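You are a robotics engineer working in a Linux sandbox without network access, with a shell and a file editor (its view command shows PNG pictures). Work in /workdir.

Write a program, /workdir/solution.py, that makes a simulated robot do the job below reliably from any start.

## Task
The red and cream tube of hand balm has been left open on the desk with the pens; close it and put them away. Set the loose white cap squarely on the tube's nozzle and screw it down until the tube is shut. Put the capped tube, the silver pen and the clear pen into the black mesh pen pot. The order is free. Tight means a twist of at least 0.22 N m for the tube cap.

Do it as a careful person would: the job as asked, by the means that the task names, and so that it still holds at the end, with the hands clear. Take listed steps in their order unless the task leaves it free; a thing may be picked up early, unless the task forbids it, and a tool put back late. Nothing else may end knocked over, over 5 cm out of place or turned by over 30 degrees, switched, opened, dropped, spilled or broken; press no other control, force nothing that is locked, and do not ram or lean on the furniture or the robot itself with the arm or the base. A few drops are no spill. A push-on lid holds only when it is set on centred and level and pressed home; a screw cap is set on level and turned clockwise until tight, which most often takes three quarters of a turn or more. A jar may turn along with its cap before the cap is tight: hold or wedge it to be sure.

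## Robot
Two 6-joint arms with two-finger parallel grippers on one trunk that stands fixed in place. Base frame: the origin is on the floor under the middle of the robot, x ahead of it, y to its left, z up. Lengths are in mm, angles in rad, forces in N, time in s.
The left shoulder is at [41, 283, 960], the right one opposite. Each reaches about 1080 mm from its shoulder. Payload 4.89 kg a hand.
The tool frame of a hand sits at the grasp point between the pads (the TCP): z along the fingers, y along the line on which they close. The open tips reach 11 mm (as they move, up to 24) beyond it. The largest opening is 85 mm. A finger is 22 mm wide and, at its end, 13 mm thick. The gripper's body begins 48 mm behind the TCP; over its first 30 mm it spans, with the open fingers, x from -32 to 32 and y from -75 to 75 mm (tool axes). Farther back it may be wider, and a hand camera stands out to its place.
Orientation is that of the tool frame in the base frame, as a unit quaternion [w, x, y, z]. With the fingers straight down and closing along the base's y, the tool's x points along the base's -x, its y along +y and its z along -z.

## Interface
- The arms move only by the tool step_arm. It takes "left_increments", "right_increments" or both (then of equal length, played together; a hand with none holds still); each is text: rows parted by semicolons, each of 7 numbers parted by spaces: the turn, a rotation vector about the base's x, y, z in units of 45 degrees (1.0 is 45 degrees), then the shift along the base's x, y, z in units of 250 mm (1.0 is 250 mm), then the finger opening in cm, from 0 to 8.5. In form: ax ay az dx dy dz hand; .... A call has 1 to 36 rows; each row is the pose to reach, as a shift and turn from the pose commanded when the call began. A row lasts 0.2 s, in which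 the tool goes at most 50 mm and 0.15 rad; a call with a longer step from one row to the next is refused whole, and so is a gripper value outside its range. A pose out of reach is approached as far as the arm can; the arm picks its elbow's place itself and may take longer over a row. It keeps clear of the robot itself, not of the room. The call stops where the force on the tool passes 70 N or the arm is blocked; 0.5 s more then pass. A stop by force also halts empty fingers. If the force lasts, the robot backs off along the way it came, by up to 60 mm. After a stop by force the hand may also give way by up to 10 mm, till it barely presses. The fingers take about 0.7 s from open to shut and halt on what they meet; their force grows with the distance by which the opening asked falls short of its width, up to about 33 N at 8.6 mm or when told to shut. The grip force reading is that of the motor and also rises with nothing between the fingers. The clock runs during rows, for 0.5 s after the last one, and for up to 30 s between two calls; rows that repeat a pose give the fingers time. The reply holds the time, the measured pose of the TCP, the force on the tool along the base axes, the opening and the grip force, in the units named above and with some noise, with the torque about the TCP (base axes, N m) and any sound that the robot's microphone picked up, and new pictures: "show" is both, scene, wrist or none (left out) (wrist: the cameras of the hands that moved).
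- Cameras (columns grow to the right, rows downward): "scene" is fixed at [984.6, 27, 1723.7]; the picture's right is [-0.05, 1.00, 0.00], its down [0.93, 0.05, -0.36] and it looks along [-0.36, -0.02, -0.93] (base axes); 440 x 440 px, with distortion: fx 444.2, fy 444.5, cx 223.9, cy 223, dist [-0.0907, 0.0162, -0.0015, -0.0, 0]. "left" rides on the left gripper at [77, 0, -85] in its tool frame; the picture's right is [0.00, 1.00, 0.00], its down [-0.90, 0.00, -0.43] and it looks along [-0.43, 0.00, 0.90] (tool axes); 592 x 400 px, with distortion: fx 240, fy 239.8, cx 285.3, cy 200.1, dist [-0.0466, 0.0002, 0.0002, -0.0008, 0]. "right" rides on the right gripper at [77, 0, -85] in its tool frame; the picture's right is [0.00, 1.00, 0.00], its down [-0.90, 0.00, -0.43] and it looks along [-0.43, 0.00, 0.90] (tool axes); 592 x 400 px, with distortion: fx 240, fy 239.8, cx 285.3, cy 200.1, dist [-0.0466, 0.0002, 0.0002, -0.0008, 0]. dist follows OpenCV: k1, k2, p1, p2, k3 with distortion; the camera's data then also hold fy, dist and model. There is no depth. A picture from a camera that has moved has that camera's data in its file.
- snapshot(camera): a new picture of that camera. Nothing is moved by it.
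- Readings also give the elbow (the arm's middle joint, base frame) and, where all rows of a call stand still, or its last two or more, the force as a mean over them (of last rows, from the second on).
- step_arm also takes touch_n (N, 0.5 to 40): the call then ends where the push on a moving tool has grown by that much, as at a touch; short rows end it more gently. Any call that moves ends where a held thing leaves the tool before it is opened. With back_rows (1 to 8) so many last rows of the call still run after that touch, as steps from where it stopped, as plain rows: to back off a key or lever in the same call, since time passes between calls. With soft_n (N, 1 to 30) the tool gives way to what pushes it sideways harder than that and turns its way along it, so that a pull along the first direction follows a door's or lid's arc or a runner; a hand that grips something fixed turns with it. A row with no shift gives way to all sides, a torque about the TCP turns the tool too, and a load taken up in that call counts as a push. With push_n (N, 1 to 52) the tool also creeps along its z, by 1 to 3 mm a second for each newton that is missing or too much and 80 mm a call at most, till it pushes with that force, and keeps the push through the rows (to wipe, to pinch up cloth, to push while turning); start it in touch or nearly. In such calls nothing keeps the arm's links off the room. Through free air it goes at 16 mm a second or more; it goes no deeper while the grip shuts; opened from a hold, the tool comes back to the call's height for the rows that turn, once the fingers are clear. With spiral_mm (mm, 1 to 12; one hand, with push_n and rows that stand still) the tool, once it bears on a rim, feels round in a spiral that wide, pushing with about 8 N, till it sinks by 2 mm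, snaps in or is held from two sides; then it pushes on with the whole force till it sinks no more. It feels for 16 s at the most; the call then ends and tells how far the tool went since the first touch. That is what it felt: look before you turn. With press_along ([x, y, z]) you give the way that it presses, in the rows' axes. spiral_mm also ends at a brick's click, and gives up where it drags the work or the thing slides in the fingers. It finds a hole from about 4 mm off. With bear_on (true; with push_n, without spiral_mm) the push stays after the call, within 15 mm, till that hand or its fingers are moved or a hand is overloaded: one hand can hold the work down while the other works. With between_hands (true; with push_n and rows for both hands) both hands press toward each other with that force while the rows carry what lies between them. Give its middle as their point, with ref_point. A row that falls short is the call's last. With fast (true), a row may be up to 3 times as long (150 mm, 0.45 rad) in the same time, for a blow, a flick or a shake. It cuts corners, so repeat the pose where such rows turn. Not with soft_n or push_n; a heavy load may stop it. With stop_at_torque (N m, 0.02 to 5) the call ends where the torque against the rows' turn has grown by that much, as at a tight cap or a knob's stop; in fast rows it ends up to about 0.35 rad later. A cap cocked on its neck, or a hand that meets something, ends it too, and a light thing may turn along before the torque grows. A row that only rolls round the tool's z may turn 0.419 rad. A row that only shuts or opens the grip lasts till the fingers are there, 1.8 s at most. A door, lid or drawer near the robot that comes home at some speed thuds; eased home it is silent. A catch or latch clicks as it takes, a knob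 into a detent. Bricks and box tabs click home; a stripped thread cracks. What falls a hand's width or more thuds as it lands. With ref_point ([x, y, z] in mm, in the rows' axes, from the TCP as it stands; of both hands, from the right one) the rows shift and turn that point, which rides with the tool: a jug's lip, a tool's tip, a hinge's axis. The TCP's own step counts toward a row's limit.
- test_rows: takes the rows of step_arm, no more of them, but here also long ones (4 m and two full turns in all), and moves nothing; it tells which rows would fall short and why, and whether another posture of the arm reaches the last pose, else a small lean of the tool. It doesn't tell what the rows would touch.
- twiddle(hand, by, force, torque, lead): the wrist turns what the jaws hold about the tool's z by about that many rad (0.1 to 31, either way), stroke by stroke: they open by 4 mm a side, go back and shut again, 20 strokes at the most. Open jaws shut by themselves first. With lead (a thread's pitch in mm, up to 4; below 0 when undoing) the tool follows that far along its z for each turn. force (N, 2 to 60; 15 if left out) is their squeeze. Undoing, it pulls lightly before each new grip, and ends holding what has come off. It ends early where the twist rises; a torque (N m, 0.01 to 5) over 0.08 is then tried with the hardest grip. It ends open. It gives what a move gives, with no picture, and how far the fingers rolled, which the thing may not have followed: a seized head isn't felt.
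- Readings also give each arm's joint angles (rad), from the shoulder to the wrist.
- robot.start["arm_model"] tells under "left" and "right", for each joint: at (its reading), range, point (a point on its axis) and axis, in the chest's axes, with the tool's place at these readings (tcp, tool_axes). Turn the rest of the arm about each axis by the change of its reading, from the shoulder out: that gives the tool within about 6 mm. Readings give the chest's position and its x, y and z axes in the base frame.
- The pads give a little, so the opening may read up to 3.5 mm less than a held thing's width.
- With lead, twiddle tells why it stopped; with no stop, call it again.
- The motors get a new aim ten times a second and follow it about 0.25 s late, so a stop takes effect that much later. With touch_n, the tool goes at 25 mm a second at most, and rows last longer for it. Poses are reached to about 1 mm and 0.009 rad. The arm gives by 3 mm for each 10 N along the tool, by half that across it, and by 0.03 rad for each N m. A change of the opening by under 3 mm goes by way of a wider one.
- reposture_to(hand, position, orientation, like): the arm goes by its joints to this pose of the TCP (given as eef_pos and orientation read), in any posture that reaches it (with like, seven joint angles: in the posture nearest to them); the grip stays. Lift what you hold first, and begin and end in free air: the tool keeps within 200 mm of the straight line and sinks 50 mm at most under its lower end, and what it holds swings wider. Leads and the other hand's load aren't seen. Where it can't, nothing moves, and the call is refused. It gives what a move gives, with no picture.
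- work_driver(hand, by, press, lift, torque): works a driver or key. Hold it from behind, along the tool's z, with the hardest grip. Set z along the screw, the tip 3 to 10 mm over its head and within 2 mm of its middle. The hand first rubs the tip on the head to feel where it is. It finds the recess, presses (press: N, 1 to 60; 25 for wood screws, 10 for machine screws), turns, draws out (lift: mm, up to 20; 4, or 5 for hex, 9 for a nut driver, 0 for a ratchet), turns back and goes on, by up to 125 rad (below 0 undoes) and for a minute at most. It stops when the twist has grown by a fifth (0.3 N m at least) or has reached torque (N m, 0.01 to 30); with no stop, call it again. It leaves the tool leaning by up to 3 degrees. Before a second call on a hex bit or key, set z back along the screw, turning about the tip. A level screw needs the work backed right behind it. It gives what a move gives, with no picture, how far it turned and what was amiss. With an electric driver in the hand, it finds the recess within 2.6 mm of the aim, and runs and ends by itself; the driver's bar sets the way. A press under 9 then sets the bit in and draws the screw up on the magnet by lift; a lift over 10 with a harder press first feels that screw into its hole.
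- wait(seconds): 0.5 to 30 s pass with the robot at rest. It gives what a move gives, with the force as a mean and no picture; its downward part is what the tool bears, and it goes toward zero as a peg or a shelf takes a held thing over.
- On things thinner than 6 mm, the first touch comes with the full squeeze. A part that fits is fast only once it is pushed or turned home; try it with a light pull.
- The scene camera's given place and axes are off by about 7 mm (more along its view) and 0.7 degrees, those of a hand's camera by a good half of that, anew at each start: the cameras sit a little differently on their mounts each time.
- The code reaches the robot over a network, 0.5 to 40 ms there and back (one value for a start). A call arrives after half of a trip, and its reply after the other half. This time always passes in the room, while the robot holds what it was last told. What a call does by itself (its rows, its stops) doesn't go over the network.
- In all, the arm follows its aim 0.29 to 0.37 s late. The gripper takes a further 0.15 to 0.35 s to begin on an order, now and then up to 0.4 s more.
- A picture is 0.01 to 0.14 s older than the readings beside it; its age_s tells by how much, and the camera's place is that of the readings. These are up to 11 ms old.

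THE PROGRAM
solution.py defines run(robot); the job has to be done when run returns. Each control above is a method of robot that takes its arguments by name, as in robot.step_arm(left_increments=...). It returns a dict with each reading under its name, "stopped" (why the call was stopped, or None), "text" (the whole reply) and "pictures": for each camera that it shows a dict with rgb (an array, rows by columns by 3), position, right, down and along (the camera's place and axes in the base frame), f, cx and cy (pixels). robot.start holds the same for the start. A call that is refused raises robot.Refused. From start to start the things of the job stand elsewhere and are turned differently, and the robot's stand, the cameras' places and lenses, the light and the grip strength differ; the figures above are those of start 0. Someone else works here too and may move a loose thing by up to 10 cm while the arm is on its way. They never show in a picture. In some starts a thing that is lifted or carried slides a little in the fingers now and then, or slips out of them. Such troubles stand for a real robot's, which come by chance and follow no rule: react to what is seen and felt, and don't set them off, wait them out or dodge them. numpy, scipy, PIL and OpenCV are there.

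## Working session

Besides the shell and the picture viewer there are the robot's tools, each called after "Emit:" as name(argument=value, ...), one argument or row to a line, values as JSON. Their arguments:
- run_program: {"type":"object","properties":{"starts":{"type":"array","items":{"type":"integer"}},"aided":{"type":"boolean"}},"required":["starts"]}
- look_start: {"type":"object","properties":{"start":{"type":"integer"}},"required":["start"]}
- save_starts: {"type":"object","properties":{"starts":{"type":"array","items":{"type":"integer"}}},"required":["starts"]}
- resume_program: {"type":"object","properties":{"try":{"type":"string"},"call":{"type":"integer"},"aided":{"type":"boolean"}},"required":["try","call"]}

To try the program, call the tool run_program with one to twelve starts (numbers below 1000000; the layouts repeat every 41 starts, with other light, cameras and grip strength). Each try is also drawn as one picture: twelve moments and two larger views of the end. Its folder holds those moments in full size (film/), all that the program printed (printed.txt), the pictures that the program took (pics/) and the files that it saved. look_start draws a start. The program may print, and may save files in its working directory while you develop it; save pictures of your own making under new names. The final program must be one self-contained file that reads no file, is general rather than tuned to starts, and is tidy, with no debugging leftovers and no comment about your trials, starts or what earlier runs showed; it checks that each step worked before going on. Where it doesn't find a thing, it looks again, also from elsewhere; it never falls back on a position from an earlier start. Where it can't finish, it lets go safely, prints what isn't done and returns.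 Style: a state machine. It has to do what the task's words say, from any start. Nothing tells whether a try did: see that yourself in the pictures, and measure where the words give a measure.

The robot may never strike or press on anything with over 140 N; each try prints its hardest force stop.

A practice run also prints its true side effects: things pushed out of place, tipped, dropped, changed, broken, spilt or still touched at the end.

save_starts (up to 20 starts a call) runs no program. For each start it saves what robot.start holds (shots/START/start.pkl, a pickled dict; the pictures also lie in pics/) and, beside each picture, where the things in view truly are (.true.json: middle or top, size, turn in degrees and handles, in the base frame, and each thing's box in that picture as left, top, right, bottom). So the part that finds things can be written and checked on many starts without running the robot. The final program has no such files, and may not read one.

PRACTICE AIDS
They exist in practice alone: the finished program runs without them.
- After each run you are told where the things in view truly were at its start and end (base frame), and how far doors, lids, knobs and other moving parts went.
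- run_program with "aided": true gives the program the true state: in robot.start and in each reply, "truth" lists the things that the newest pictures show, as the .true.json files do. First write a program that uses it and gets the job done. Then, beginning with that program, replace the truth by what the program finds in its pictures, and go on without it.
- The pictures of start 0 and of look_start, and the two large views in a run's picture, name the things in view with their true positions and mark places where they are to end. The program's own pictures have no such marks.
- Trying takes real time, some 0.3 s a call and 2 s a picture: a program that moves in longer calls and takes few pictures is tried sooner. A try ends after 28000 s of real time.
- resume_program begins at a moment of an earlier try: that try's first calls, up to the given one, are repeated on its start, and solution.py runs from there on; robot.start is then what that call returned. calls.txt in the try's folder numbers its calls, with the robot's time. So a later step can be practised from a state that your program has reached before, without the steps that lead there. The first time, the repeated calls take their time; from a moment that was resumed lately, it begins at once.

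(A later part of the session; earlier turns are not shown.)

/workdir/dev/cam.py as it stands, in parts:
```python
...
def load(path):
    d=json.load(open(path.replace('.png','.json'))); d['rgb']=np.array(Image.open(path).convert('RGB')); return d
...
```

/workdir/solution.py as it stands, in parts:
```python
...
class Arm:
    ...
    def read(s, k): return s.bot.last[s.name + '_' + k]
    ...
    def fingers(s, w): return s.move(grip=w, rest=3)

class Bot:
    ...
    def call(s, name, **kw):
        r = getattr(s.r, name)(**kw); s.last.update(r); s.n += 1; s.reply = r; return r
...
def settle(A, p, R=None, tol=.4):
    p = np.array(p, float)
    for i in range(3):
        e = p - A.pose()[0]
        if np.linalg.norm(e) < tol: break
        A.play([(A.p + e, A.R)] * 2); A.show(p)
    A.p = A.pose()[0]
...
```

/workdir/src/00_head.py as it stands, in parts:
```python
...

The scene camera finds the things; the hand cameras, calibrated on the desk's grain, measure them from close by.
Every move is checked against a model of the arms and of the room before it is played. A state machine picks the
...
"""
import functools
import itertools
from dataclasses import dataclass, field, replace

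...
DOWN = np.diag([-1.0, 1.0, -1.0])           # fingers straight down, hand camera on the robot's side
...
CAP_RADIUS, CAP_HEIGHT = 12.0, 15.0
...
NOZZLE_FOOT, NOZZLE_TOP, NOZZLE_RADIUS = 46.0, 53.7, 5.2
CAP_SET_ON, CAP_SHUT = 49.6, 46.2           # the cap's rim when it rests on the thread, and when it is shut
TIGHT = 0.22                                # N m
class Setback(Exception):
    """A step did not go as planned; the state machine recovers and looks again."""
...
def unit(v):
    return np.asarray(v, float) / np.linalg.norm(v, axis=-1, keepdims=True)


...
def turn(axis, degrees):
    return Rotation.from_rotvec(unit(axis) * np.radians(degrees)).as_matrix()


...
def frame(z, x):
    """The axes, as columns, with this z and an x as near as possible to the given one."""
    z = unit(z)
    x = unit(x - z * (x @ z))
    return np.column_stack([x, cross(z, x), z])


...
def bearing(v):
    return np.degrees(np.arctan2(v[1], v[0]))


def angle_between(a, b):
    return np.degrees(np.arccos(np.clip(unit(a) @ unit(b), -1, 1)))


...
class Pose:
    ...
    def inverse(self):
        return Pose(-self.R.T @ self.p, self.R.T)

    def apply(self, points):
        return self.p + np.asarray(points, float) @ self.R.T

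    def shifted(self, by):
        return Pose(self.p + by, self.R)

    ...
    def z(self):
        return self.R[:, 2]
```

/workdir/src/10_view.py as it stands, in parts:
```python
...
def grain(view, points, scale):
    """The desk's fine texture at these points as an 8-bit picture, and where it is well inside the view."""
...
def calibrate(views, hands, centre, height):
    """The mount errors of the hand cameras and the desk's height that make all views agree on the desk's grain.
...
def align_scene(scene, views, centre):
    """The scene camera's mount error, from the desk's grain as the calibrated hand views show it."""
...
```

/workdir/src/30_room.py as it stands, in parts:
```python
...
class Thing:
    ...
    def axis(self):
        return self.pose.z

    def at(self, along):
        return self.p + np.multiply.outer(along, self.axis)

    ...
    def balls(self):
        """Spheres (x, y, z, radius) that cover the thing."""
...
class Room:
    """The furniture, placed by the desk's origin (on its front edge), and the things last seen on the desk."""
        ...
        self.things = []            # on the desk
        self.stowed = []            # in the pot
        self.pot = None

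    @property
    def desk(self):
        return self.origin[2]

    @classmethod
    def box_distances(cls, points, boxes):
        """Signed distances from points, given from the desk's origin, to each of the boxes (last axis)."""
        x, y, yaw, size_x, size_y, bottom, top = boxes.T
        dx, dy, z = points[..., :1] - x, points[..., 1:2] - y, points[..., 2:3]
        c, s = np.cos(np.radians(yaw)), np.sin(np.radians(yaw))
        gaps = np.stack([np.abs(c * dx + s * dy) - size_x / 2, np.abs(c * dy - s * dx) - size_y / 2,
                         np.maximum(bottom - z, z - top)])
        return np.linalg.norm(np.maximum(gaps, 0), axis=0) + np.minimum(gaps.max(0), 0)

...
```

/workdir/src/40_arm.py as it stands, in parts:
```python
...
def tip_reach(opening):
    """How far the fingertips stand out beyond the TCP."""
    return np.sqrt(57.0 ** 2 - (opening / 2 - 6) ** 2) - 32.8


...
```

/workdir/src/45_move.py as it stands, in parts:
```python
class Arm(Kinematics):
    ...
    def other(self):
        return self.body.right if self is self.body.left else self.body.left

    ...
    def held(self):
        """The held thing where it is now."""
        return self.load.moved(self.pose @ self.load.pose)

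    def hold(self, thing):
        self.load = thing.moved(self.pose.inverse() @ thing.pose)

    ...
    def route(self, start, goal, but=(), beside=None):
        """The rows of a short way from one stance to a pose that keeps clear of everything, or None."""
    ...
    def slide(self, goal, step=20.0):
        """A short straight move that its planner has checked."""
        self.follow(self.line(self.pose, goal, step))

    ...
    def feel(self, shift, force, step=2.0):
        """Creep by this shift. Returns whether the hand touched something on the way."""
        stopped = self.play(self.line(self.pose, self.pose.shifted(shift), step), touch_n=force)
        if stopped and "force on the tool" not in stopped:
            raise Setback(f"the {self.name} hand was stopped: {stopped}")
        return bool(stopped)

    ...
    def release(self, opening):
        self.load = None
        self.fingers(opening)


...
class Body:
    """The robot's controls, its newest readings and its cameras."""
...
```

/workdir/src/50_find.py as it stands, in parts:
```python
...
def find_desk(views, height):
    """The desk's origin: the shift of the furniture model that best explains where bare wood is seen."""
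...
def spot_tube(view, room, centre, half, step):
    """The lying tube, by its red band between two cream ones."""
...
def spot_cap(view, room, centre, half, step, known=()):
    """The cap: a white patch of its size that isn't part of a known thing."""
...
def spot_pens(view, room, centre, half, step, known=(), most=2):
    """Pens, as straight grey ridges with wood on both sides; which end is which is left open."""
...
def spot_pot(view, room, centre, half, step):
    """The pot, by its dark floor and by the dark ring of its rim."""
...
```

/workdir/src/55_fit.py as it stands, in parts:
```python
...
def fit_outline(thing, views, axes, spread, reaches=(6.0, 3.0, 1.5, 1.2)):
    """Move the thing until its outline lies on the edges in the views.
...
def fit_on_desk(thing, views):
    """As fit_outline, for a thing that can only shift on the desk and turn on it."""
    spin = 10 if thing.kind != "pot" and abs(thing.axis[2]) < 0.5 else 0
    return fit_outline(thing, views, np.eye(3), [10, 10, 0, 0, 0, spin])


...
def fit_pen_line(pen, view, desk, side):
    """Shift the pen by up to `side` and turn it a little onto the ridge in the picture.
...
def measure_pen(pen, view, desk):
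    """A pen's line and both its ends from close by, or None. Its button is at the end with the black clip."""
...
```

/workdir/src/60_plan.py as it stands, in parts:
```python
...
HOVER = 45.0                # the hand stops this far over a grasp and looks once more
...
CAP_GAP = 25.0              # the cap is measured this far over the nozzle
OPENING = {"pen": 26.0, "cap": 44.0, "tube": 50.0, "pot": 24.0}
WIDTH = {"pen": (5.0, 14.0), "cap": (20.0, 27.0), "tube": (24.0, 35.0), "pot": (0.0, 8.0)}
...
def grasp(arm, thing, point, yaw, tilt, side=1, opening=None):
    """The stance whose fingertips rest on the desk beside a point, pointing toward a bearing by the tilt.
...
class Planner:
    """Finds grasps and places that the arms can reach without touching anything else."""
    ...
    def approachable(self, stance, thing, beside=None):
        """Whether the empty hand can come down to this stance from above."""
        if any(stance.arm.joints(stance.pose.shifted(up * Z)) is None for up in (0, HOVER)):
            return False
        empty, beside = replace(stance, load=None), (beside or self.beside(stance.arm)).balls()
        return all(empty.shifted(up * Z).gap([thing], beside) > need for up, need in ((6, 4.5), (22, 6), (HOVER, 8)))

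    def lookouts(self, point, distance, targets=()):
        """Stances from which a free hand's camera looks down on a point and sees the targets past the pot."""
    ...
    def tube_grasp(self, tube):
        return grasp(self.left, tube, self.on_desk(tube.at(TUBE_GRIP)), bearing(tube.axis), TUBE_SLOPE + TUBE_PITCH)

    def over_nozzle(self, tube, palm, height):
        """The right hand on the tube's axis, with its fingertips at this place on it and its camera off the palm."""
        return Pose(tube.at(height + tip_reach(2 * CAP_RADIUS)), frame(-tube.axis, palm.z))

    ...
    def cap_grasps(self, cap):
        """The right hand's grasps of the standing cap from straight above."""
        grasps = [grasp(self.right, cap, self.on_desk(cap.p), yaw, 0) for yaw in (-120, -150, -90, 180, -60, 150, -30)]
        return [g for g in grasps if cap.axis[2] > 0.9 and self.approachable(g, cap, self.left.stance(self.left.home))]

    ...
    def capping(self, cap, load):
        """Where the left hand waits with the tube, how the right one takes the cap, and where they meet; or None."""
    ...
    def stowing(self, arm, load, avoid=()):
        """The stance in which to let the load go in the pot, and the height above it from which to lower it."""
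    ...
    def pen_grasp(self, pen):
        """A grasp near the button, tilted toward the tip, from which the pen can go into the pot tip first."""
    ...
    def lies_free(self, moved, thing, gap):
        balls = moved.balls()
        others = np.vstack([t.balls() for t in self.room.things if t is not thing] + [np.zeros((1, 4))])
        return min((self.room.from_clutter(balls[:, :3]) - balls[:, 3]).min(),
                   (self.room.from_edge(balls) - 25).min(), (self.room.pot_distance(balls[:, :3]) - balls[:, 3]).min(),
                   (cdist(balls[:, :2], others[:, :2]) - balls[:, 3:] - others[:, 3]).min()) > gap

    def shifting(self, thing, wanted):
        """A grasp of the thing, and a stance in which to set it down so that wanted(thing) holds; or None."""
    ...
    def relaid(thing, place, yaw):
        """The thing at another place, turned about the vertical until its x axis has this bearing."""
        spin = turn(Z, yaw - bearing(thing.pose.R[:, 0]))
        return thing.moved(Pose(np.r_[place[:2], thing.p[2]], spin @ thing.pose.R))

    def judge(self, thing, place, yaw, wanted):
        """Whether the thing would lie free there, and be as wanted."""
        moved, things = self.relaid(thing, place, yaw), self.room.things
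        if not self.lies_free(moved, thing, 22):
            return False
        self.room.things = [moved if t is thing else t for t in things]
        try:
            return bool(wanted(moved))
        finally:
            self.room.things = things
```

```bash
cd /workdir && python3 - <<'EOF'
p='/workdir/src/60_plan.py'
s=open(p).read()
s=s.replace('''                if self.approachable(g, cap, wait) and lifted.gap([cap], wait.balls()) > 25 \\
                        and self.right.route(lifted, over, [cap], wait) \\
''','''                if self.approachable(g, cap, wait) and self.right.route(lifted, over, [cap], wait) \\
''')
a=s.index('    def judge')
s=s[:a]+'''    def judge(self, thing, place, yaw, wanted):
        """Whether the thing would lie free there and be as wanted, even if it came to rest a little off."""
        if not self.lies_free(self.relaid(thing, place, yaw), thing, 22):
            return False
        for x, y, spin in ((0, 0, 0), (5, 5, 4), (5, -5, -4), (-6, 0, 0)):
            moved = self.relaid(thing, place + [x, y, 0], yaw + spin)
            with self.room.supposing(thing, moved):
                if not wanted(moved):
                    return False
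        return True


'''
open(p,'w').write(s)
p='/workdir/src/30_room.py'
s=open(p).read()
s=s.replace('''    @classmethod
    def box_distances(cls, points, boxes):''','''    def update(self, old, new):
        """Put a thing on the desk in the place of another; either may be None."""
        if (old or new).kind == "pot":
            self.pot = new
        else:
            self.things = [thing for thing in self.things if thing is not old] + ([new] if new else [])

    @contextlib.contextmanager
    def supposing(self, old, new):
        before = self.things, self.pot
        self.update(old, new)
        try:
            yield
        finally:
            self.things, self.pot = before

    def find(self, kind):
        return [thing for thing in self.things if thing.kind == kind]

    @staticmethod
    def box_distances(points, boxes):''')
open(p,'w').write(s)
p='/workdir/src/00_head.py'
s=open(p).read()
s=s.replace("import functools\n","import contextlib\nimport functools\n").replace("dataclass, field, replace","dataclass, replace")
open(p,'w').write(s)
EOF
cat > src/70_job.py <<'EOF'
# ---------------------------------------------------------------------------------------------------- the job

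class Job:
    """The state machine. Each state is a method that does one step, checks it and returns the next state."""
    PATIENCE = 14               # so many setbacks are made good before the job is given up

    def __init__(self, robot):
        self.body = Body(robot)
        self.left, self.right = self.body.left, self.body.right
        self.room = self.planner = None
        self.capped = False
        self.setbacks = 0
        self.target = self.plan = None

    def run(self):
        state = self.survey
        while state:
            log("STATE", state.__name__)  #DEV
            try:
                state = state()
            except Setback as setback:
                print(f"Setback: {setback}")
                self.setbacks += 1
                state = self.recover if self.setbacks <= self.PATIENCE else self.give_up

    # ------------------------------------------------------------------------------------------ looking

    def survey(self):
        """Place the furniture, and calibrate all three cameras on the desk's grain."""
        body = self.body
        self.room = body.room = Room(find_desk([body.view("scene")], DESK_HEIGHT))
        self.planner = Planner(body)
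        self.send_home()
        views, middle = [], self.room.origin * [1, 0, 1] + 150 * X
        for arm, side in ((self.left, 1), (self.right, -1)):
            for tilt, lean, roll, back in ((15, 0, 0, 0), (25, 0, 70, 0), (25, 0, -70, 0), (35, 20, 0, 0), (5, -10, 20, 110)):
                axes = turn(X, -lean * side) @ turn(Y, -tilt) @ DOWN @ turn(Z, roll * side)
                eye = middle + [-back, 60 * side, 0] - 320 * axes @ unit([-0.16, 0, 1])
                arm.go(Pose(eye - axes @ CAMERA, axes))
                views.append(body.view(arm.name))
            arm.go(arm.home)
        body.mounts["left"], body.mounts["right"], height, misfit = calibrate(views, [0] * 5 + [1] * 5, middle, DESK_HEIGHT)
        if misfit > 0.6:
            raise Setback("the hand cameras don't agree on the desk")
        scene = body.view("scene")
        body.mounts["scene"] = align_scene(scene, views[::2], np.r_[middle[:2], height])
        self.room.origin = find_desk([scene] + views[::5], height)
        log("calibrated", body.mounts, self.room.origin, misfit)  #DEV
        return self.look

    def send_home(self):
        for arm in sorted((self.left, self.right), key=lambda arm: -arm.pose.p[2]):
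            if not arm.load:
                arm.go(arm.home)

    def look(self):
        """Find what is still on the desk."""
        room = self.room
        self.send_home()
        scene, middle = self.body.view("scene"), room.origin + [200, 80, 0]
        pot = spot_pot(scene, room, middle, 460, 2.5)
        room.pot = fit_on_desk(pot, [scene])
        room.things = []
        if not self.left.load and not any(t.kind == "tube" for t in room.stowed):
            tube = spot_tube(scene, room, middle, 460, 2.5)
            if not tube:
                raise Setback("the tube is not to be seen")
            room.things.append(fit_on_desk(replace(tube, capped=self.capped), [scene]))
        if not self.capped:
            cap = spot_cap(scene, room, middle, 460, 2.0, room.things + ([self.left.held] if self.left.load else []))
            if not cap:
                raise Setback("the cap is not to be seen")
            room.things.append(fit_on_desk(cap, [scene]))
        room.things += spot_pens(scene, room, middle, 460, 2.5, room.things + [room.pot])
        log("seen", room.pot, *room.things)  #DEV
        return self.choose

    def choose(self):
        """Decide on the next step from what is on the desk."""
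        room, planner = self.room, self.planner
        caps, tubes, pens = room.find("cap"), room.find("tube"), room.find("pen")
        if caps and not planner.cap_grasps(caps[0]):
            if self.left.load:
                return self.recover
            return self.prepare_shift(caps[0], planner.cap_grasps)
        if tubes:
            self.target = tubes[0]
            if planner.approachable(planner.tube_grasp(self.target), self.target):
                return self.take_tube
            return self.prepare_shift(self.target, lambda tube: planner.approachable(planner.tube_grasp(tube), tube))
        if self.left.load:
            return self.take_cap if caps else self.hand_over
        if pens:
            self.target = min(pens, key=lambda pen: pen.p[0])
            return self.inspect_pen
        return self.finish

    def inspect_pen(self):
        """Look at the pen from close by, to learn where its ends are and which of them is the tip."""
        room, planner, rough = self.room, self.planner, self.target
        for stance in itertools.islice(planner.lookouts(rough.p, 230, rough.at([-85, 0, 85])), 0, 9, 4):
            self.clear_for(stance.arm)
            stance.arm.go(stance.pose)
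            view = self.body.view(stance.arm.name)
            pen = measure_pen(rough, view, room.desk)
            log("pen", pen, measure_pen.debug[1] if pen else None)  #DEV
            if pen:
                room.update(rough, pen)
                self.target, self.plan = pen, planner.pen_grasp(pen)
                return self.take_pen if self.plan else self.prepare_shift(pen, planner.pen_grasp)
        raise Setback("a pen is not where it was seen")

    def look_again(self, thing, arm):
        """The thing as the hand's camera shows it from over the grasp."""
        view = self.body.view(arm.name)
        seen = fit_pen_line(thing, view, self.room.desk, 5.0) if thing.kind == "pen" else fit_on_desk(thing, [view])
        log("again", thing, seen)  #DEV
        if seen.score < 0.6:
            raise Setback(f"the {thing.kind} is no longer where it was")
        self.room.update(thing, seen)
        return seen

    # ------------------------------------------------------------------------------------------ handling

    def clear_for(self, arm):
        if not arm.other.load:
            arm.other.go(arm.other.home)

    def pick(self, stance, thing):
        """Come down on a planned grasp, feel for the desk, grip, lift and check the grip."""
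        arm, room = stance.arm, self.room
        self.clear_for(arm)
        arm.grip = stance.opening
        arm.go(stance.pose.shifted(HOVER * Z))
        seen = self.look_again(thing, arm)
        if abs(thing.axis[2]) > 0.5:
            pose = stance.pose.shifted(seen.p - thing.p)
        else:
            pose = seen.pose @ thing.pose.inverse() @ stance.pose
        arm.slide(pose.shifted(26 * Z))
        arm.settle(pose.shifted(26 * Z))
        if arm.feel(-20 * Z, 4.0, step=5.0):
            raise Setback(f"the fingers met something over the {thing.kind}")
        arm.feel(-11 * Z, 3.0, step=1.2)
        log("touch", arm.pose.p - pose.p)  #DEV
        if arm.pose.p[2] > pose.p[2] + 4.5:
            raise Setback(f"the fingers met something beside the {thing.kind}")
        low, high = WIDTH[thing.kind]
        growth = (tip_reach((low + high) / 2) - tip_reach(stance.opening)) * -pose.z[2]
        arm.settle(Pose(np.r_[pose.p[:2], arm.pose.p[2] + growth + 0.9], pose.R), 0.4)
        arm.fingers(0.0)
        log("grip", arm.pose.p - pose.p, arm.opening)  #DEV
        if not low < arm.opening < high:
            raise Setback(f"the fingers missed the {thing.kind}")
        room.update(seen, None)
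        arm.hold(stance.load.moved(pose @ stance.load.pose))
        arm.slide(arm.pose.shifted(HOVER * Z), 10.0)
        self.check_grip(arm)

    @staticmethod
    def check_grip(arm):
        low, high = WIDTH["cap" if arm.load.capped and arm.name == "right" else arm.load.kind]
        if not low < arm.opening < high:
            kind, arm.load = arm.load.kind, None
            raise Setback(f"the {kind} has slipped out")

    def set_down(self, stance):
        """Lower the load onto the desk until it touches, let it go and lift the hand off."""
        arm = stance.arm
        arm.go(stance.pose.shifted(HOVER * Z))
        self.check_grip(arm)
        arm.slide(stance.pose.shifted(14 * Z), 10.0)
        arm.feel(-20 * Z, 3.0, step=1.5)
        arm.slide(arm.pose.shifted(0.8 * Z))
        thing = arm.held
        arm.release(OPENING[thing.kind])
        arm.slide(arm.pose.shifted(HOVER * Z), 12.0)
        self.room.update(None, thing)

    def prepare_shift(self, thing, wanted):
        self.target, self.plan = thing, self.planner.shifting(thing, wanted)
        if not self.plan:
            raise Setback(f"the {thing.kind} can't be reached")
        return self.shift

    def shift(self):
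        """Move a thing to where it can be taken in the way that its next step needs."""
        up, down = self.plan
        log("shift", up.arm.name, up.pose, down.pose)  #DEV
        self.pick(up, self.target)
        self.set_down(down)
        return self.look

    # ------------------------------------------------------------------------------------------ the tube

    def take_tube(self):
        self.pick(self.planner.tube_grasp(self.target), self.target)
        self.measure_tube([self.body.view("left")])
        return self.choose

    def measure_tube(self, views):
        """Find how the tube sits in the left hand."""
        tube = fit_outline(self.left.held, views, self.left.pose.R, [5, 1, 3, 3, 5, 3])
        log("tube in hand", self.left.load, self.left.pose.inverse() @ tube.pose, tube.score)  #DEV
        if tube.score < 0.45:
            raise Setback("the tube doesn't sit right in the fingers")
        self.left.hold(tube)
        return tube

    def take_cap(self):
        cap = self.room.find("cap")[0]
        plan = self.planner.capping(cap, self.left.load)
        if not plan:
            raise Setback("there is no room to bring the cap and the tube together")
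        wait, stance, station, over = plan
        log("capping", wait.pose, stance.pose, station.pose, over)  #DEV
        self.left.go(wait.pose)
        self.pick(stance, cap)
        self.right.go(over)
        self.left.go(station.pose)
        return self.set_cap

    def cap_height(self):
        """Where the rim of the held cap is on the tube's axis."""
        return self.left.held.pose.inverse().apply(self.right.held.at(-CAP_HEIGHT / 2))[2]

    def cap_over_nozzle(self, height, aside=(0, 0)):
        """The right hand's pose that has the cap square on the tube's axis, with its rim at this place on it."""
        tube = self.left.held
        place = tube.pose.apply([*aside, height + CAP_HEIGHT / 2])
        return Pose(place, frame(tube.axis, self.right.held.pose.R[:, 0])) @ self.right.load.pose.inverse()

    def measure_both(self):
        for arm in (self.left, self.right):
            self.check_grip(arm)
        views = [self.body.view("left"), self.body.view("right")]
        self.measure_tube(views)
        cap = fit_outline(self.right.held, views, self.right.pose.R, [4, 0.7, 4, 1, 3, 0])
        log("cap in hand", self.right.load, self.right.pose.inverse() @ cap.pose, cap.score)  #DEV
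        if cap.score < 0.3:
            raise Setback("the cap doesn't sit right in the fingers")
        self.right.hold(cap)

    def set_cap(self):
        """Set the cap on the nozzle; it is on when it has sunk below the nozzle's top."""
        right = self.right
        right.slide(self.cap_over_nozzle(NOZZLE_TOP + CAP_GAP))
        self.measure_both()
        for aside in ((0, 0), (0, 2.2), (0, -2.2), (2.2, 0), (-2.2, 0), (0, 4), (0, -4)):
            right.settle(self.cap_over_nozzle(NOZZLE_TOP + 4, aside))
            log("pre", self.cap_height(), truth(self.body))  #DEV
            touched = right.feel(-12 * self.left.held.axis, 3.0, step=0.8)
            log("set", touched, self.cap_height(), truth(self.body), self.body.readings["right_wrist_force"])  #DEV
            if touched and self.cap_height() < (NOZZLE_TOP + CAP_SET_ON) / 2:
                return self.screw
            right.slide(right.pose.shifted(6 * self.left.held.axis))
        raise Setback("the cap would not go onto the nozzle")

    def screw(self):
        """Turn the cap until the wrist feels it tight."""
        self.body.view("left")  #DEV
        rolled = 0.0
        for _ in range(3):
            reply = self.body.call("twiddle", hand="right", by=6.5, force=15, torque=TIGHT + 0.08, lead=2.8)
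            log("twiddle", reply["stopped"], reply.get("fingers rolled"), [k for k in reply if "left" not in k and "right" not in k], truth(self.body))  #DEV
            if reply["stopped"]:
                break
        self.right.load, self.right.grip = None, 36.0
        self.capped = self.left.load.capped = True
        return self.hand_over

    def hand_over(self):
        """The right hand takes the tube by the top of its cap, and the left one lets go."""
        left, right = self.left, self.right
        right.settle(self.planner.over_nozzle(left.held, left.pose, CAP_SHUT + 5))
        tube = self.measure_tube([self.body.view("left"), self.body.view("right")])
        right.settle(self.planner.over_nozzle(tube, left.pose, CAP_SHUT + 5))
        right.fingers(0.0)
        right.hold(left.held)
        self.check_grip(right)
        left.release(OPENING["tube"])
        left.slide(left.pose.shifted(-45 * left.pose.z))
        left.go(left.home)
        return self.stow

    # ------------------------------------------------------------------------------------------ the pot

    def take_pen(self):
        log("take", self.plan.arm.name, self.plan.pose)  #DEV
        self.pick(self.plan, self.target)
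        return self.stow

    def stow(self):
        """Lower what the hand holds into the pot and let it go there."""
        room, arm = self.room, self.left if self.left.load else self.right
        plan = self.planner.stowing(arm, arm.load)
        if not plan:
            raise Setback("the pot can't be reached")
        stance, entry = plan
        log("stow", arm.name, stance.pose, entry)  #DEV
        arm.go(stance.pose.shifted(entry * Z))
        self.check_grip(arm)
        pot = fit_on_desk(room.pot, [self.body.view("scene"), self.body.view(arm.name)])
        log("pot", room.pot, pot)  #DEV
        blocked = arm.feel(-(entry - 15) * Z, 3.0, step=5.0) or arm.feel(-15 * Z, 3.0, step=1.5)
        log("lowered", blocked, arm.pose.p - stance.pose.p)  #DEV
        if arm.pose.p[2] > stance.pose.p[2] + 35:
            arm.slide(stance.pose.shifted(entry * Z))
            raise Setback("something is in the way in the pot")
        thing = arm.held
        arm.release(stance.opening)
        arm.slide(arm.pose.shifted(70 * Z), 12.0)
        room.stowed.append(thing)
        return self.look

    # ------------------------------------------------------------------------------------------ the end

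    def recover(self):
        raise SystemExit

    def finish(self):
        for stance in itertools.islice(self.planner.lookouts(self.room.pot.p + 80 * Z, 220), 0, 1):  #DEV
            stance.arm.go(stance.pose); self.body.view(stance.arm.name); stance.arm.go(stance.arm.home)  #DEV
        print("Done: the tube is shut and stands in the pot with both pens.")

    def give_up(self):
        print("Not done.")


def run(robot):
    Job(robot).run()
EOF
sed -i 's/^TIGHT = 0.22 .*/&\nDESK_HEIGHT = 750.0                         # a first guess; the survey measures it/' src/00_head.py
cat > dev/devtail.py <<'EOF'


# ------------------------------------------------------------------ development hooks
import pickle
np.set_printoptions(suppress=True, precision=1, linewidth=200)
_B = [None]
def _fmt(a):
    if isinstance(a, Thing): return f"<{a.kind} {np.round(a.p, 1)} ax {bearing(a.axis):.0f}/{angle_between(a.axis, Z):.0f} s {a.score:.2f}{f' L{a.length:.0f}' if a.length else ''}>"
    if isinstance(a, Pose): return f"({np.round(a.p, 1)} z {bearing(a.z):.0f}/{angle_between(a.z, -Z):.0f} x {bearing(a.R[:, 0]):.0f})"
    if isinstance(a, float): return f"{a:.2f}"
    return str(a)
def log(*a):
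    b = _B[0]
    with open('log.txt', 'a') as f: print(f"[{getattr(b, 'n', 0)} {b.readings.get('t', 0):.0f}s]", *map(_fmt, a), file=f)
def truth(body):
    T = {t['name']: t for t in body.readings.get('truth') or []}
    return ' '.join(f"{k}:{T[k]['centre']}t{T[k].get('tilt')}" for k in ('hand balm tube', 'tube cap') if k in T)
_init, _call, _view = Body.__init__, Body.call, Body.view
def _init2(self, robot):
    _init(self, robot); self.n = 0; _B[0] = self
def _call2(self, control, **kw):
    self.n += 1
    r = _call(self, control, **kw); self.reply = r
    extra = [l for l in r.get('text', '').split('\n') if l.startswith(('sound', 'heard')) or 'sound' in l]
    if extra or (r.get('stopped') and 'touch_n' not in kw): log('  call', control, r.get('stopped'), extra)
    return r
def _view2(self, camera):
    v = _view(self, camera)
    st = dict(room=None if self.room is None else (self.room.origin, self.room.pot and vars(self.room.pot), [vars(t) for t in self.room.things], [vars(t) for t in self.room.stowed]), left=self.left.load and vars(self.left.load), right=self.right.load and vars(self.right.load))
    def plain(x):
        if isinstance(x, Pose): return ('Pose', x.p, x.R)
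        if isinstance(x, dict): return {k: plain(v) for k, v in x.items()}
        if isinstance(x, (list, tuple)): return [plain(v) for v in x]
        return x
    pickle.dump(dict(pic=self.reply['pictures'][camera], cam=camera, mount=self.mounts[camera], read={k: v for k, v in self.readings.items() if k != 'pictures'}, truth=self.reply.get('truth'), state=plain(st)), open(f'snap_{self.n:03d}_{camera}.pkl', 'wb'))
    return v
Body.__init__, Body.call, Body.view = _init2, _call2, _view2
_print = print
def print(*a, **k):
    if 'file' not in k: log('PRINT', *a)
    _print(*a, **k)
_run = run
def run(robot):
    try: _run(robot)
    except SystemExit: pass
EOF
cat > build.sh <<'EOF'
#!/bin/bash
# ./build.sh dev | final
cd /workdir
if [ "$1" = final ]; then cat src/[0-9]*.py | grep -v '#DEV' > solution.py; else cat src/[0-9]*.py dev/devtail.py > solution.py; fi
python3 -c "import ast;ast.parse(open('/workdir/solution.py').read())" && wc -l solution.py
EOF
chmod +x build.sh; ./build.sh dev; cd dev; (timeout 550 python3 t17.py 8 22 23 24 > /tmp/a.txt 2>&1 & timeout 550 python3 t17.py 27 11 16 25 > /tmp/b.txt 2>&1; wait); cat /tmp/a.txt /tmp/b.txt | grep -v "take"
```

```text
1656 solution.py
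8: tube True cap left -> [ 50. 150.] wait [ 10.   147.03] cap [800. 100.] station [890. 100. 838.] z:-98/75 x:-98 (2s) stow [835. -35. 881.] z:20/12 x:-160 104.0 
22: tube True cap left -> [ 50. 225.] wait [-68.09 197.73] cap [750. 175.] station [840. 150. 838.] z:-107/80 x:-107 (2s) stow [751.  -6. 881.] z:40/12 x:-140 104.0 
23: tube True cap left -> [ 50. 175.] wait [ 10.   197.03] cap [750. 175.] station [840. 100. 838.] z:-107/80 x:-107 (2s) stow [ 862. -142.  881.] z:20/12 x:-160 104.0 
24: tube True cap left -> [ 50. 150.] wait [ 10.   147.03] cap [800. 100.] station [890. 100. 838.] z:-98/75 x:-98 (2s) stow [830. -28. 881.] z:20/12 x:-160 104.0 
27: tube True cap left -> [ 75. 125.] wait [ 10.   147.03] cap [825.  75.] station [890. 100. 838.] z:-98/75 x:-98 (2s) stow [ 789. -121.  881.] z:20/12 x:-160 104.0 
11: tube True cap left -> [ 75. 125.] wait [ 10.   147.03] cap [825.  75.] station [890. 100. 838.] z:-98/75 x:-98 (2s) stow [769. -58. 881.] z:20/12 x:-160 104.0 
16: tube False cap left -> [ 75. 175.] wait [-28.09 147.73] cap [825.  75.] station [890. 100. 838.] z:-98/75 x:-98 (1s) stow [ 873. -112.  881.] z:20/12 x:-160 104.0 
25: tube True cap left -> [ 75. 125.] wait [ 10.   147.03] cap [825.  75.] station [890. 100. 838.] z:-98/75 x:-98 (2s) stow [893. -89. 881.] z:20/12 x:-160 104.0 look left 22 NO SHIFT 
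```

Emit:
run_program(
  starts=[0],
  aided=true,
)

```text
start 0: the program ran to its end; ended at 401 s after 194 calls; force stops 0; side effects: none; picture: runs/013_start0/film.png
truly, at the start (base frame, mm): hand balm tube middle [799.0, 143.0, 759.0], turned -1.0 degrees; pen pot middle [724.0, -132.0, 802.0], turned 34.0 degrees; silver pen middle [827.0, 35.0, 758.0], turned -35.0 degrees; clear pen middle [932.0, 59.0, 758.0], turned 109.0 degrees
truly, at the end (base frame, mm): hand balm tube middle [709.0, -136.0, 799.0], turned -75.0 degrees; pen pot middle [724.0, -132.0, 802.0], turned 34.0 degrees; silver pen middle [748.0, -131.0, 824.0], turned 0.0 degrees; clear pen middle [728.0, -106.0, 830.0], turned 80.0 degrees; tube cap middle [700.0, -138.0, 852.0], turned 27.0 degrees; clear pen button middle [730.0, -90.0, 907.0], slid to -0.0 (shut 0.0, open 4.0); silver pen button middle [766.0, -131.0, 893.0], slid to -0.0 (shut 0.0, open 4.0)
truly, parts that move: volume knob turns from 0 (shut) to 270 (open) degrees: 0 at the start, 0 to 0 on the way, 0 at the end; mic gain knob turns from 0 (shut) to 270 (open) degrees: 0 at the start, 0 to 0 on the way, 0 at the end; line gain knob turns from 0 (shut) to 270 (open) degrees: 0 at the start, 0 to 0 on the way, 0 at the end; monitor screen turns from 0 (shut) to 16 (open) degrees: -0 at the start, -0 to -0 on the way, -0 at the end; bench side speaker power button slides from 0 (shut) to 2 (open) mm: -0 at the start, -0 to -0 on the way, -0 at the end; mouse click button slides from 0 (shut) to 1 (open) mm: -0 at the start, -0 to -0 on the way, -0 at the end; earbud case lid turns from 0 (shut) to 100 (open) degrees: -0 at the start, -0 to -0 on the way, -0 at the end; monitor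 dimmer button slides from 0 (shut) to 2 (open) mm: -0 at the start, -0 to -0 on the way, -0 at the end
Done: the tube is shut and stands in the pot with both pens.
```

```bash
cd /workdir && cut -c1-260 runs/013_start0/log.txt
```

```text
[0 0s] STATE survey
[26 43s] calibrated {'scene': array([ 0.3, -2.1, 15.1,  0.1, -0.2, -0.2]), 'left': array([ 1.7, -1.5, -0. , -0.4, -0.5, -0.1]), 'right': array([0.4, 2.7, 6.2, 0. , 0.7, 0.5])} [654.    1.  752.3] 0.34
[26 43s] STATE look
[29 59s] seen <pot [ 723.  -131.2  752.3] ax 0/0 s 0.76> <tube [798.7 141.8 758.6] ax -92/82 s 0.93> <cap [769.9 229.7 759.8] ax 0/0 s 0.82> <pen [931.3  53.5 756.8] ax 108/90 s 0.44 L153> <pen [835.3  29.7 756.8] ax 144/90 s 0.43 L153>
[29 59s] STATE choose
[29 59s] STATE shift
[29 59s] shift left ([769.9 229.7 774.2] z -0/0 x 90) ([729.  176.  774.2] z 0/0 x 90)
[31 67s] again <cap [769.9 229.7 759.8] ax 0/0 s 0.82> <cap [770.7 230.3 759.8] ax 0/0 s 0.95>
[37 76s] touch [ 0.2 -0.6  0.8]
[41 81s] grip [-0.7 -0.7  3.8] 24.00
[48 94s] STATE look
[50 98s] seen <pot [ 722.7 -131.4  752.3] ax 0/0 s 0.68> <tube [798.7 141.8 758.6] ax -92/82 s 0.93> <cap [729.2 178.  759.8] ax 0/0 s 0.79> <pen [931.3  53.5 756.8] ax 108/90 s 0.44 L153> <pen [835.3  29.7 756.8] ax 144/90 s 0.43 L153>
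[50 98s] STATE choose
[50 98s] STATE take_tube
[52 104s] again <tube [798.7 141.8 758.6] ax -92/82 s 0.93> <tube [799.3 141.7 758.6] ax -92/82 s 0.91>
[58 113s] touch [0.2 0.6 0.7]
[62 119s] grip [ 0.8 -0.4  5.3] 29.20
[64 121s] tube in hand <tube [-8.4  0.6 20.6] ax 0/84 s 0.93> ([-10.3  -0.2  22.5] z 1/98 x -89) 0.97
[64 121s] STATE choose
[64 121s] STATE take_cap
[64 121s] capping ([844.  297.3 828.1] z -91/16 x -89) ([729.2 178.  774.2] z -180/0 x -120) ([794.  100.  857.3] z -107/90 x -107) ([779.5  59.9 984.5] z 66/8 x -107)
[67 127s] again <cap [729.2 178.  759.8] ax 0/0 s 0.79> <cap [729.7 177.7 759.8] ax 0/0 s 1.00>
[73 136s] touch [-0.3 -0.7  0.9]
[77 142s] grip [-0.6 -0.8  4. ] 23.50
[80 150s] STATE set_cap
[83 152s] tube in hand <tube [-10.3  -0.2  22.5] ax 1/82 s 0.97> ([-9.2  0.1 21.2] z 0/98 x -89) 0.88
[83 152s] cap in hand <cap [-1.  -0.  18.4] ax -132/180 s 0.79> ([-0.8  0.  17.3] z -178/7 x -120) 0.50
[86 156s] pre 58.16 hand balm tube:[789.0, 81.0, 848.0]t6 tube cap:[784.0, 70.0, 912.0]t15
[87 160s] set False 45.74 hand balm tube:[789.0, 81.0, 848.0]t6 tube cap:[785.0, 72.0, 900.0]t15 [0.1, -0.5, -0.3]
[91 165s] pre 57.46 hand balm tube:[789.0, 81.0, 848.0]t6 tube cap:[785.0, 72.0, 912.0]t14
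[92 168s] set True 50.85 hand balm tube:[789.0, 81.0, 847.0]t8 tube cap:[786.0, 73.0, 905.0]t14 [0.4, 0.1, 1.0]
[92 168s] STATE screw
[94 188s] twiddle None 6.49 ['stopped', 'text', 't', 'chest position', 'chest axes', 'fingers rolled', 'strokes', 'truth', 'pictures'] hand balm tube:[789.0, 81.0, 847.0]t12 tube cap:[786.0, 70.0, 901.0]t12
[95 213s]   call twiddle the twist at the wrist rose to the torque asked for []
[95 213s] twiddle the twist at the wrist rose to the torque asked for 2.36 ['stopped', 'text', 't', 'chest position', 'chest axes', 'fingers rolled', 'strokes', 'truth', 'pictures'] hand balm tube:[789.0, 81.0, 847.0]t14 tube cap:[785.0, 68.0, 899.0]t14
[95 213s] STATE hand_over
[100 221s] tube in hand <tube [-9.2  0.1 21.2] ax 0/82 s 0.88> ([-9.6 -0.1 21.7] z -1/107 x -89) 0.77
[107 235s] STATE stow
[107 235s] stow right ([ 699.5 -139.3  879.1] z 21/12 x -164) 104.00
[110 238s] pot <pot [ 722.7 -131.4  752.3] ax 0/0 s 0.68> <pot [ 723.7 -131.3  752.3] ax 0/0 s 0.73>
[112 245s] lowered False [0.3 0.3 1.1]
[114 249s] STATE look
[116 252s] seen <pot [ 722.9 -131.2  752.3] ax 0/0 s 0.75> <pen [835.3  29.7 756.8] ax 144/90 s 0.43 L153> <pen [935.2  49.6 756.8] ax 108/90 s 0.43 L153>
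[116 252s] STATE choose
[116 252s] STATE inspect_pen
[119 258s] pen <pen [831.4  32.4 756.8] ax -34/90 s 1.00 L145> -1.9057634
[119 258s] STATE shift
[119 258s] shift left ([831.4  32.4 776.1] z -0/0 x 146) ([829.   26.  776.1] z 0/0 x 120)
[121 261s] again <pen [831.4  32.4 756.8] ax -34/90 s 1.00 L145> <pen [831.4  32.4 756.8] ax -35/90 s 1.00 L145>
[127 270s] touch [-0.1 -0.4  0.9]
[131 275s] grip [-0.1  0.   1.9] 10.40
[138 288s] STATE look
[140 292s] seen <pot [ 722.8 -131.4  752.3] ax 0/0 s 0.77> <pen [931.3  53.5 756.8] ax 108/90 s 0.44 L153> <pen [829.4  23.5 756.8] ax 120/90 s 0.43 L153>
[140 292s] STATE choose
[140 292s] STATE inspect_pen
[142 297s] pen <pen [828.7  26.8 756.8] ax -60/90 s 1.00 L145> -1.3145221
[142 297s] STATE take_pen
[142 297s] take right ([853.1 -15.5 778.5] z 120/26 x 120)
[145 304s] again <pen [828.7  26.8 756.8] ax -60/90 s 1.00 L145> <pen [828.3  26.6 756.8] ax -60/90 s 1.00 L145>
[151 313s] touch [-0.4  0.3  0.7]
[153 316s] grip [-0.3  0.3  1.8] 10.30
[154 318s] STATE stow
[154 318s] stow right ([ 732.4 -131.5  878.6] z 0/53 x -180) 112.00
[158 325s] pot <pot [ 722.8 -131.4  752.3] ax 0/0 s 0.77> <pot [ 723.9 -131.   752.3] ax 0/0 s 0.82>
[160 332s] lowered True [-1.  -0.2  2.6]
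[162 336s] STATE look
[164 339s] seen <pot [ 723.  -131.2  752.3] ax 0/0 s 0.75> <pen [935.2  49.6 756.8] ax 108/90 s 0.43 L153>
[164 339s] STATE choose
[164 339s] STATE inspect_pen
[168 348s] pen <pen [931.2  61.4 756.8] ax 109/90 s 1.00 L160> 1.4705279
[168 348s] STATE take_pen
[168 348s] take left ([913.  115.1 778.5] z -71/26 x -71)
[171 357s] again <pen [931.2  61.4 756.8] ax 109/90 s 1.00 L160> <pen [930.7  61.2 756.8] ax 109/90 s 1.00 L160>
[176 364s] touch [-0.   0.6  0.8]
[180 370s] grip [-0.   0.6  1.7] 10.40
[181 372s] STATE stow
[181 372s] stow left ([ 707.3 -103.9  892.5] z 14/59 x -144) 112.00
[185 379s] pot <pot [ 723.  -131.2  752.3] ax 0/0 s 0.75> <pot [ 723.8 -130.7  752.3] ax 0/0 s 0.69>
[187 386s] lowered False [1.1 1.  0.6]
[189 390s] STATE look
[191 394s] seen <pot [ 722.7 -131.3  752.3] ax 0/0 s 0.77>
[191 394s] STATE choose
[191 394s] STATE finish
[194 401s] PRINT Done: the tube is shut and stands in the pot with both pens.
```

View /workdir/runs/013_start0/film.png

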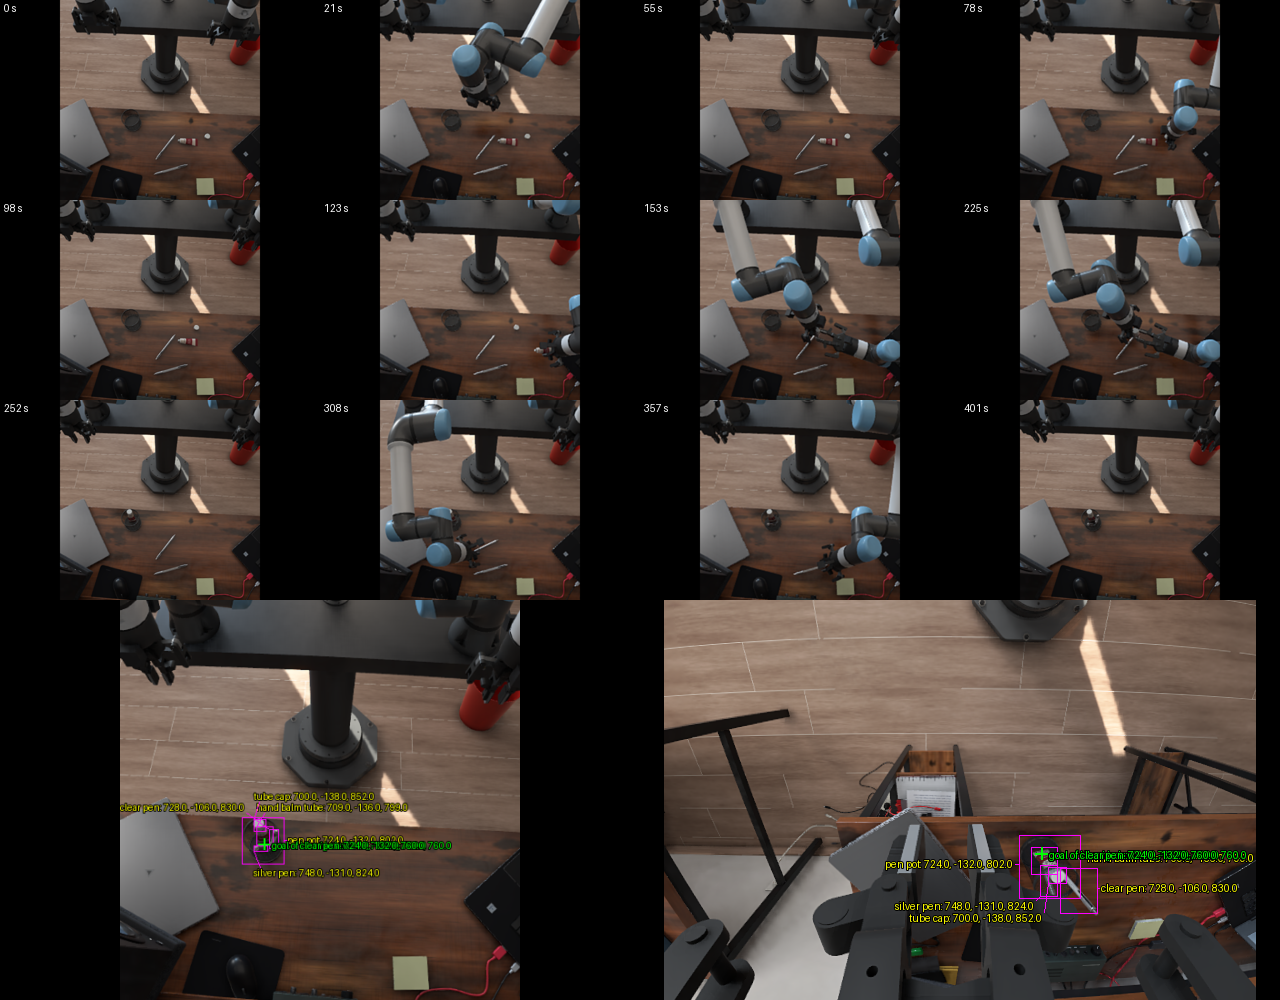

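```bash
cd /workdir; ls; wc -l src/* dev/*; cat build.sh
```

```text
build.sh
dev
pics
runs
shots
solution.py
src
start0
summ.py
   126 src/00_head.py
   149 src/10_view.py
   146 src/30_room.py
   105 src/40_arm.py
   192 src/45_move.py
   147 src/50_find.py
   179 src/55_fit.py
   236 src/60_plan.py
   331 src/70_job.py
    47 dev/base.py
    25 dev/cal.pkl
    26 dev/cam.py
    11 dev/data.py
    45 dev/devtail.py
    24 dev/e1.py
    24 dev/e2.py
    31 dev/e3.py
    20 dev/e4.py
    16 dev/e5.py
     5 dev/e6.py
    16 dev/e7.py
    31 dev/e8.py
   107 dev/lib1.py
    34 dev/load.py
    11 dev/mont.py
    21 dev/t1.py
    23 dev/t10.py
    27 dev/t11.py
    14 dev/t12.py
     7 dev/t13.py
    16 dev/t14.py
    14 dev/t15.py
    19 dev/t16.py
    20 dev/t17.py
    11 dev/t18.py
     6 dev/t2.py
     9 dev/t3.py
    11 dev/t4.py
    14 dev/t5.py
    18 dev/t6.py
    28 dev/t7.py
    10 dev/t8.py
     7 dev/t9.py
  2359 total
#!/bin/bash
# ./build.sh dev | final
cd /workdir
if [ "$1" = final ]; then cat src/[0-9]*.py | grep -v '#DEV' > solution.py; else cat src/[0-9]*.py dev/devtail.py > solution.py; fi
python3 -c "import ast;ast.parse(open('/workdir/solution.py').read())" && wc -l solution.py
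```

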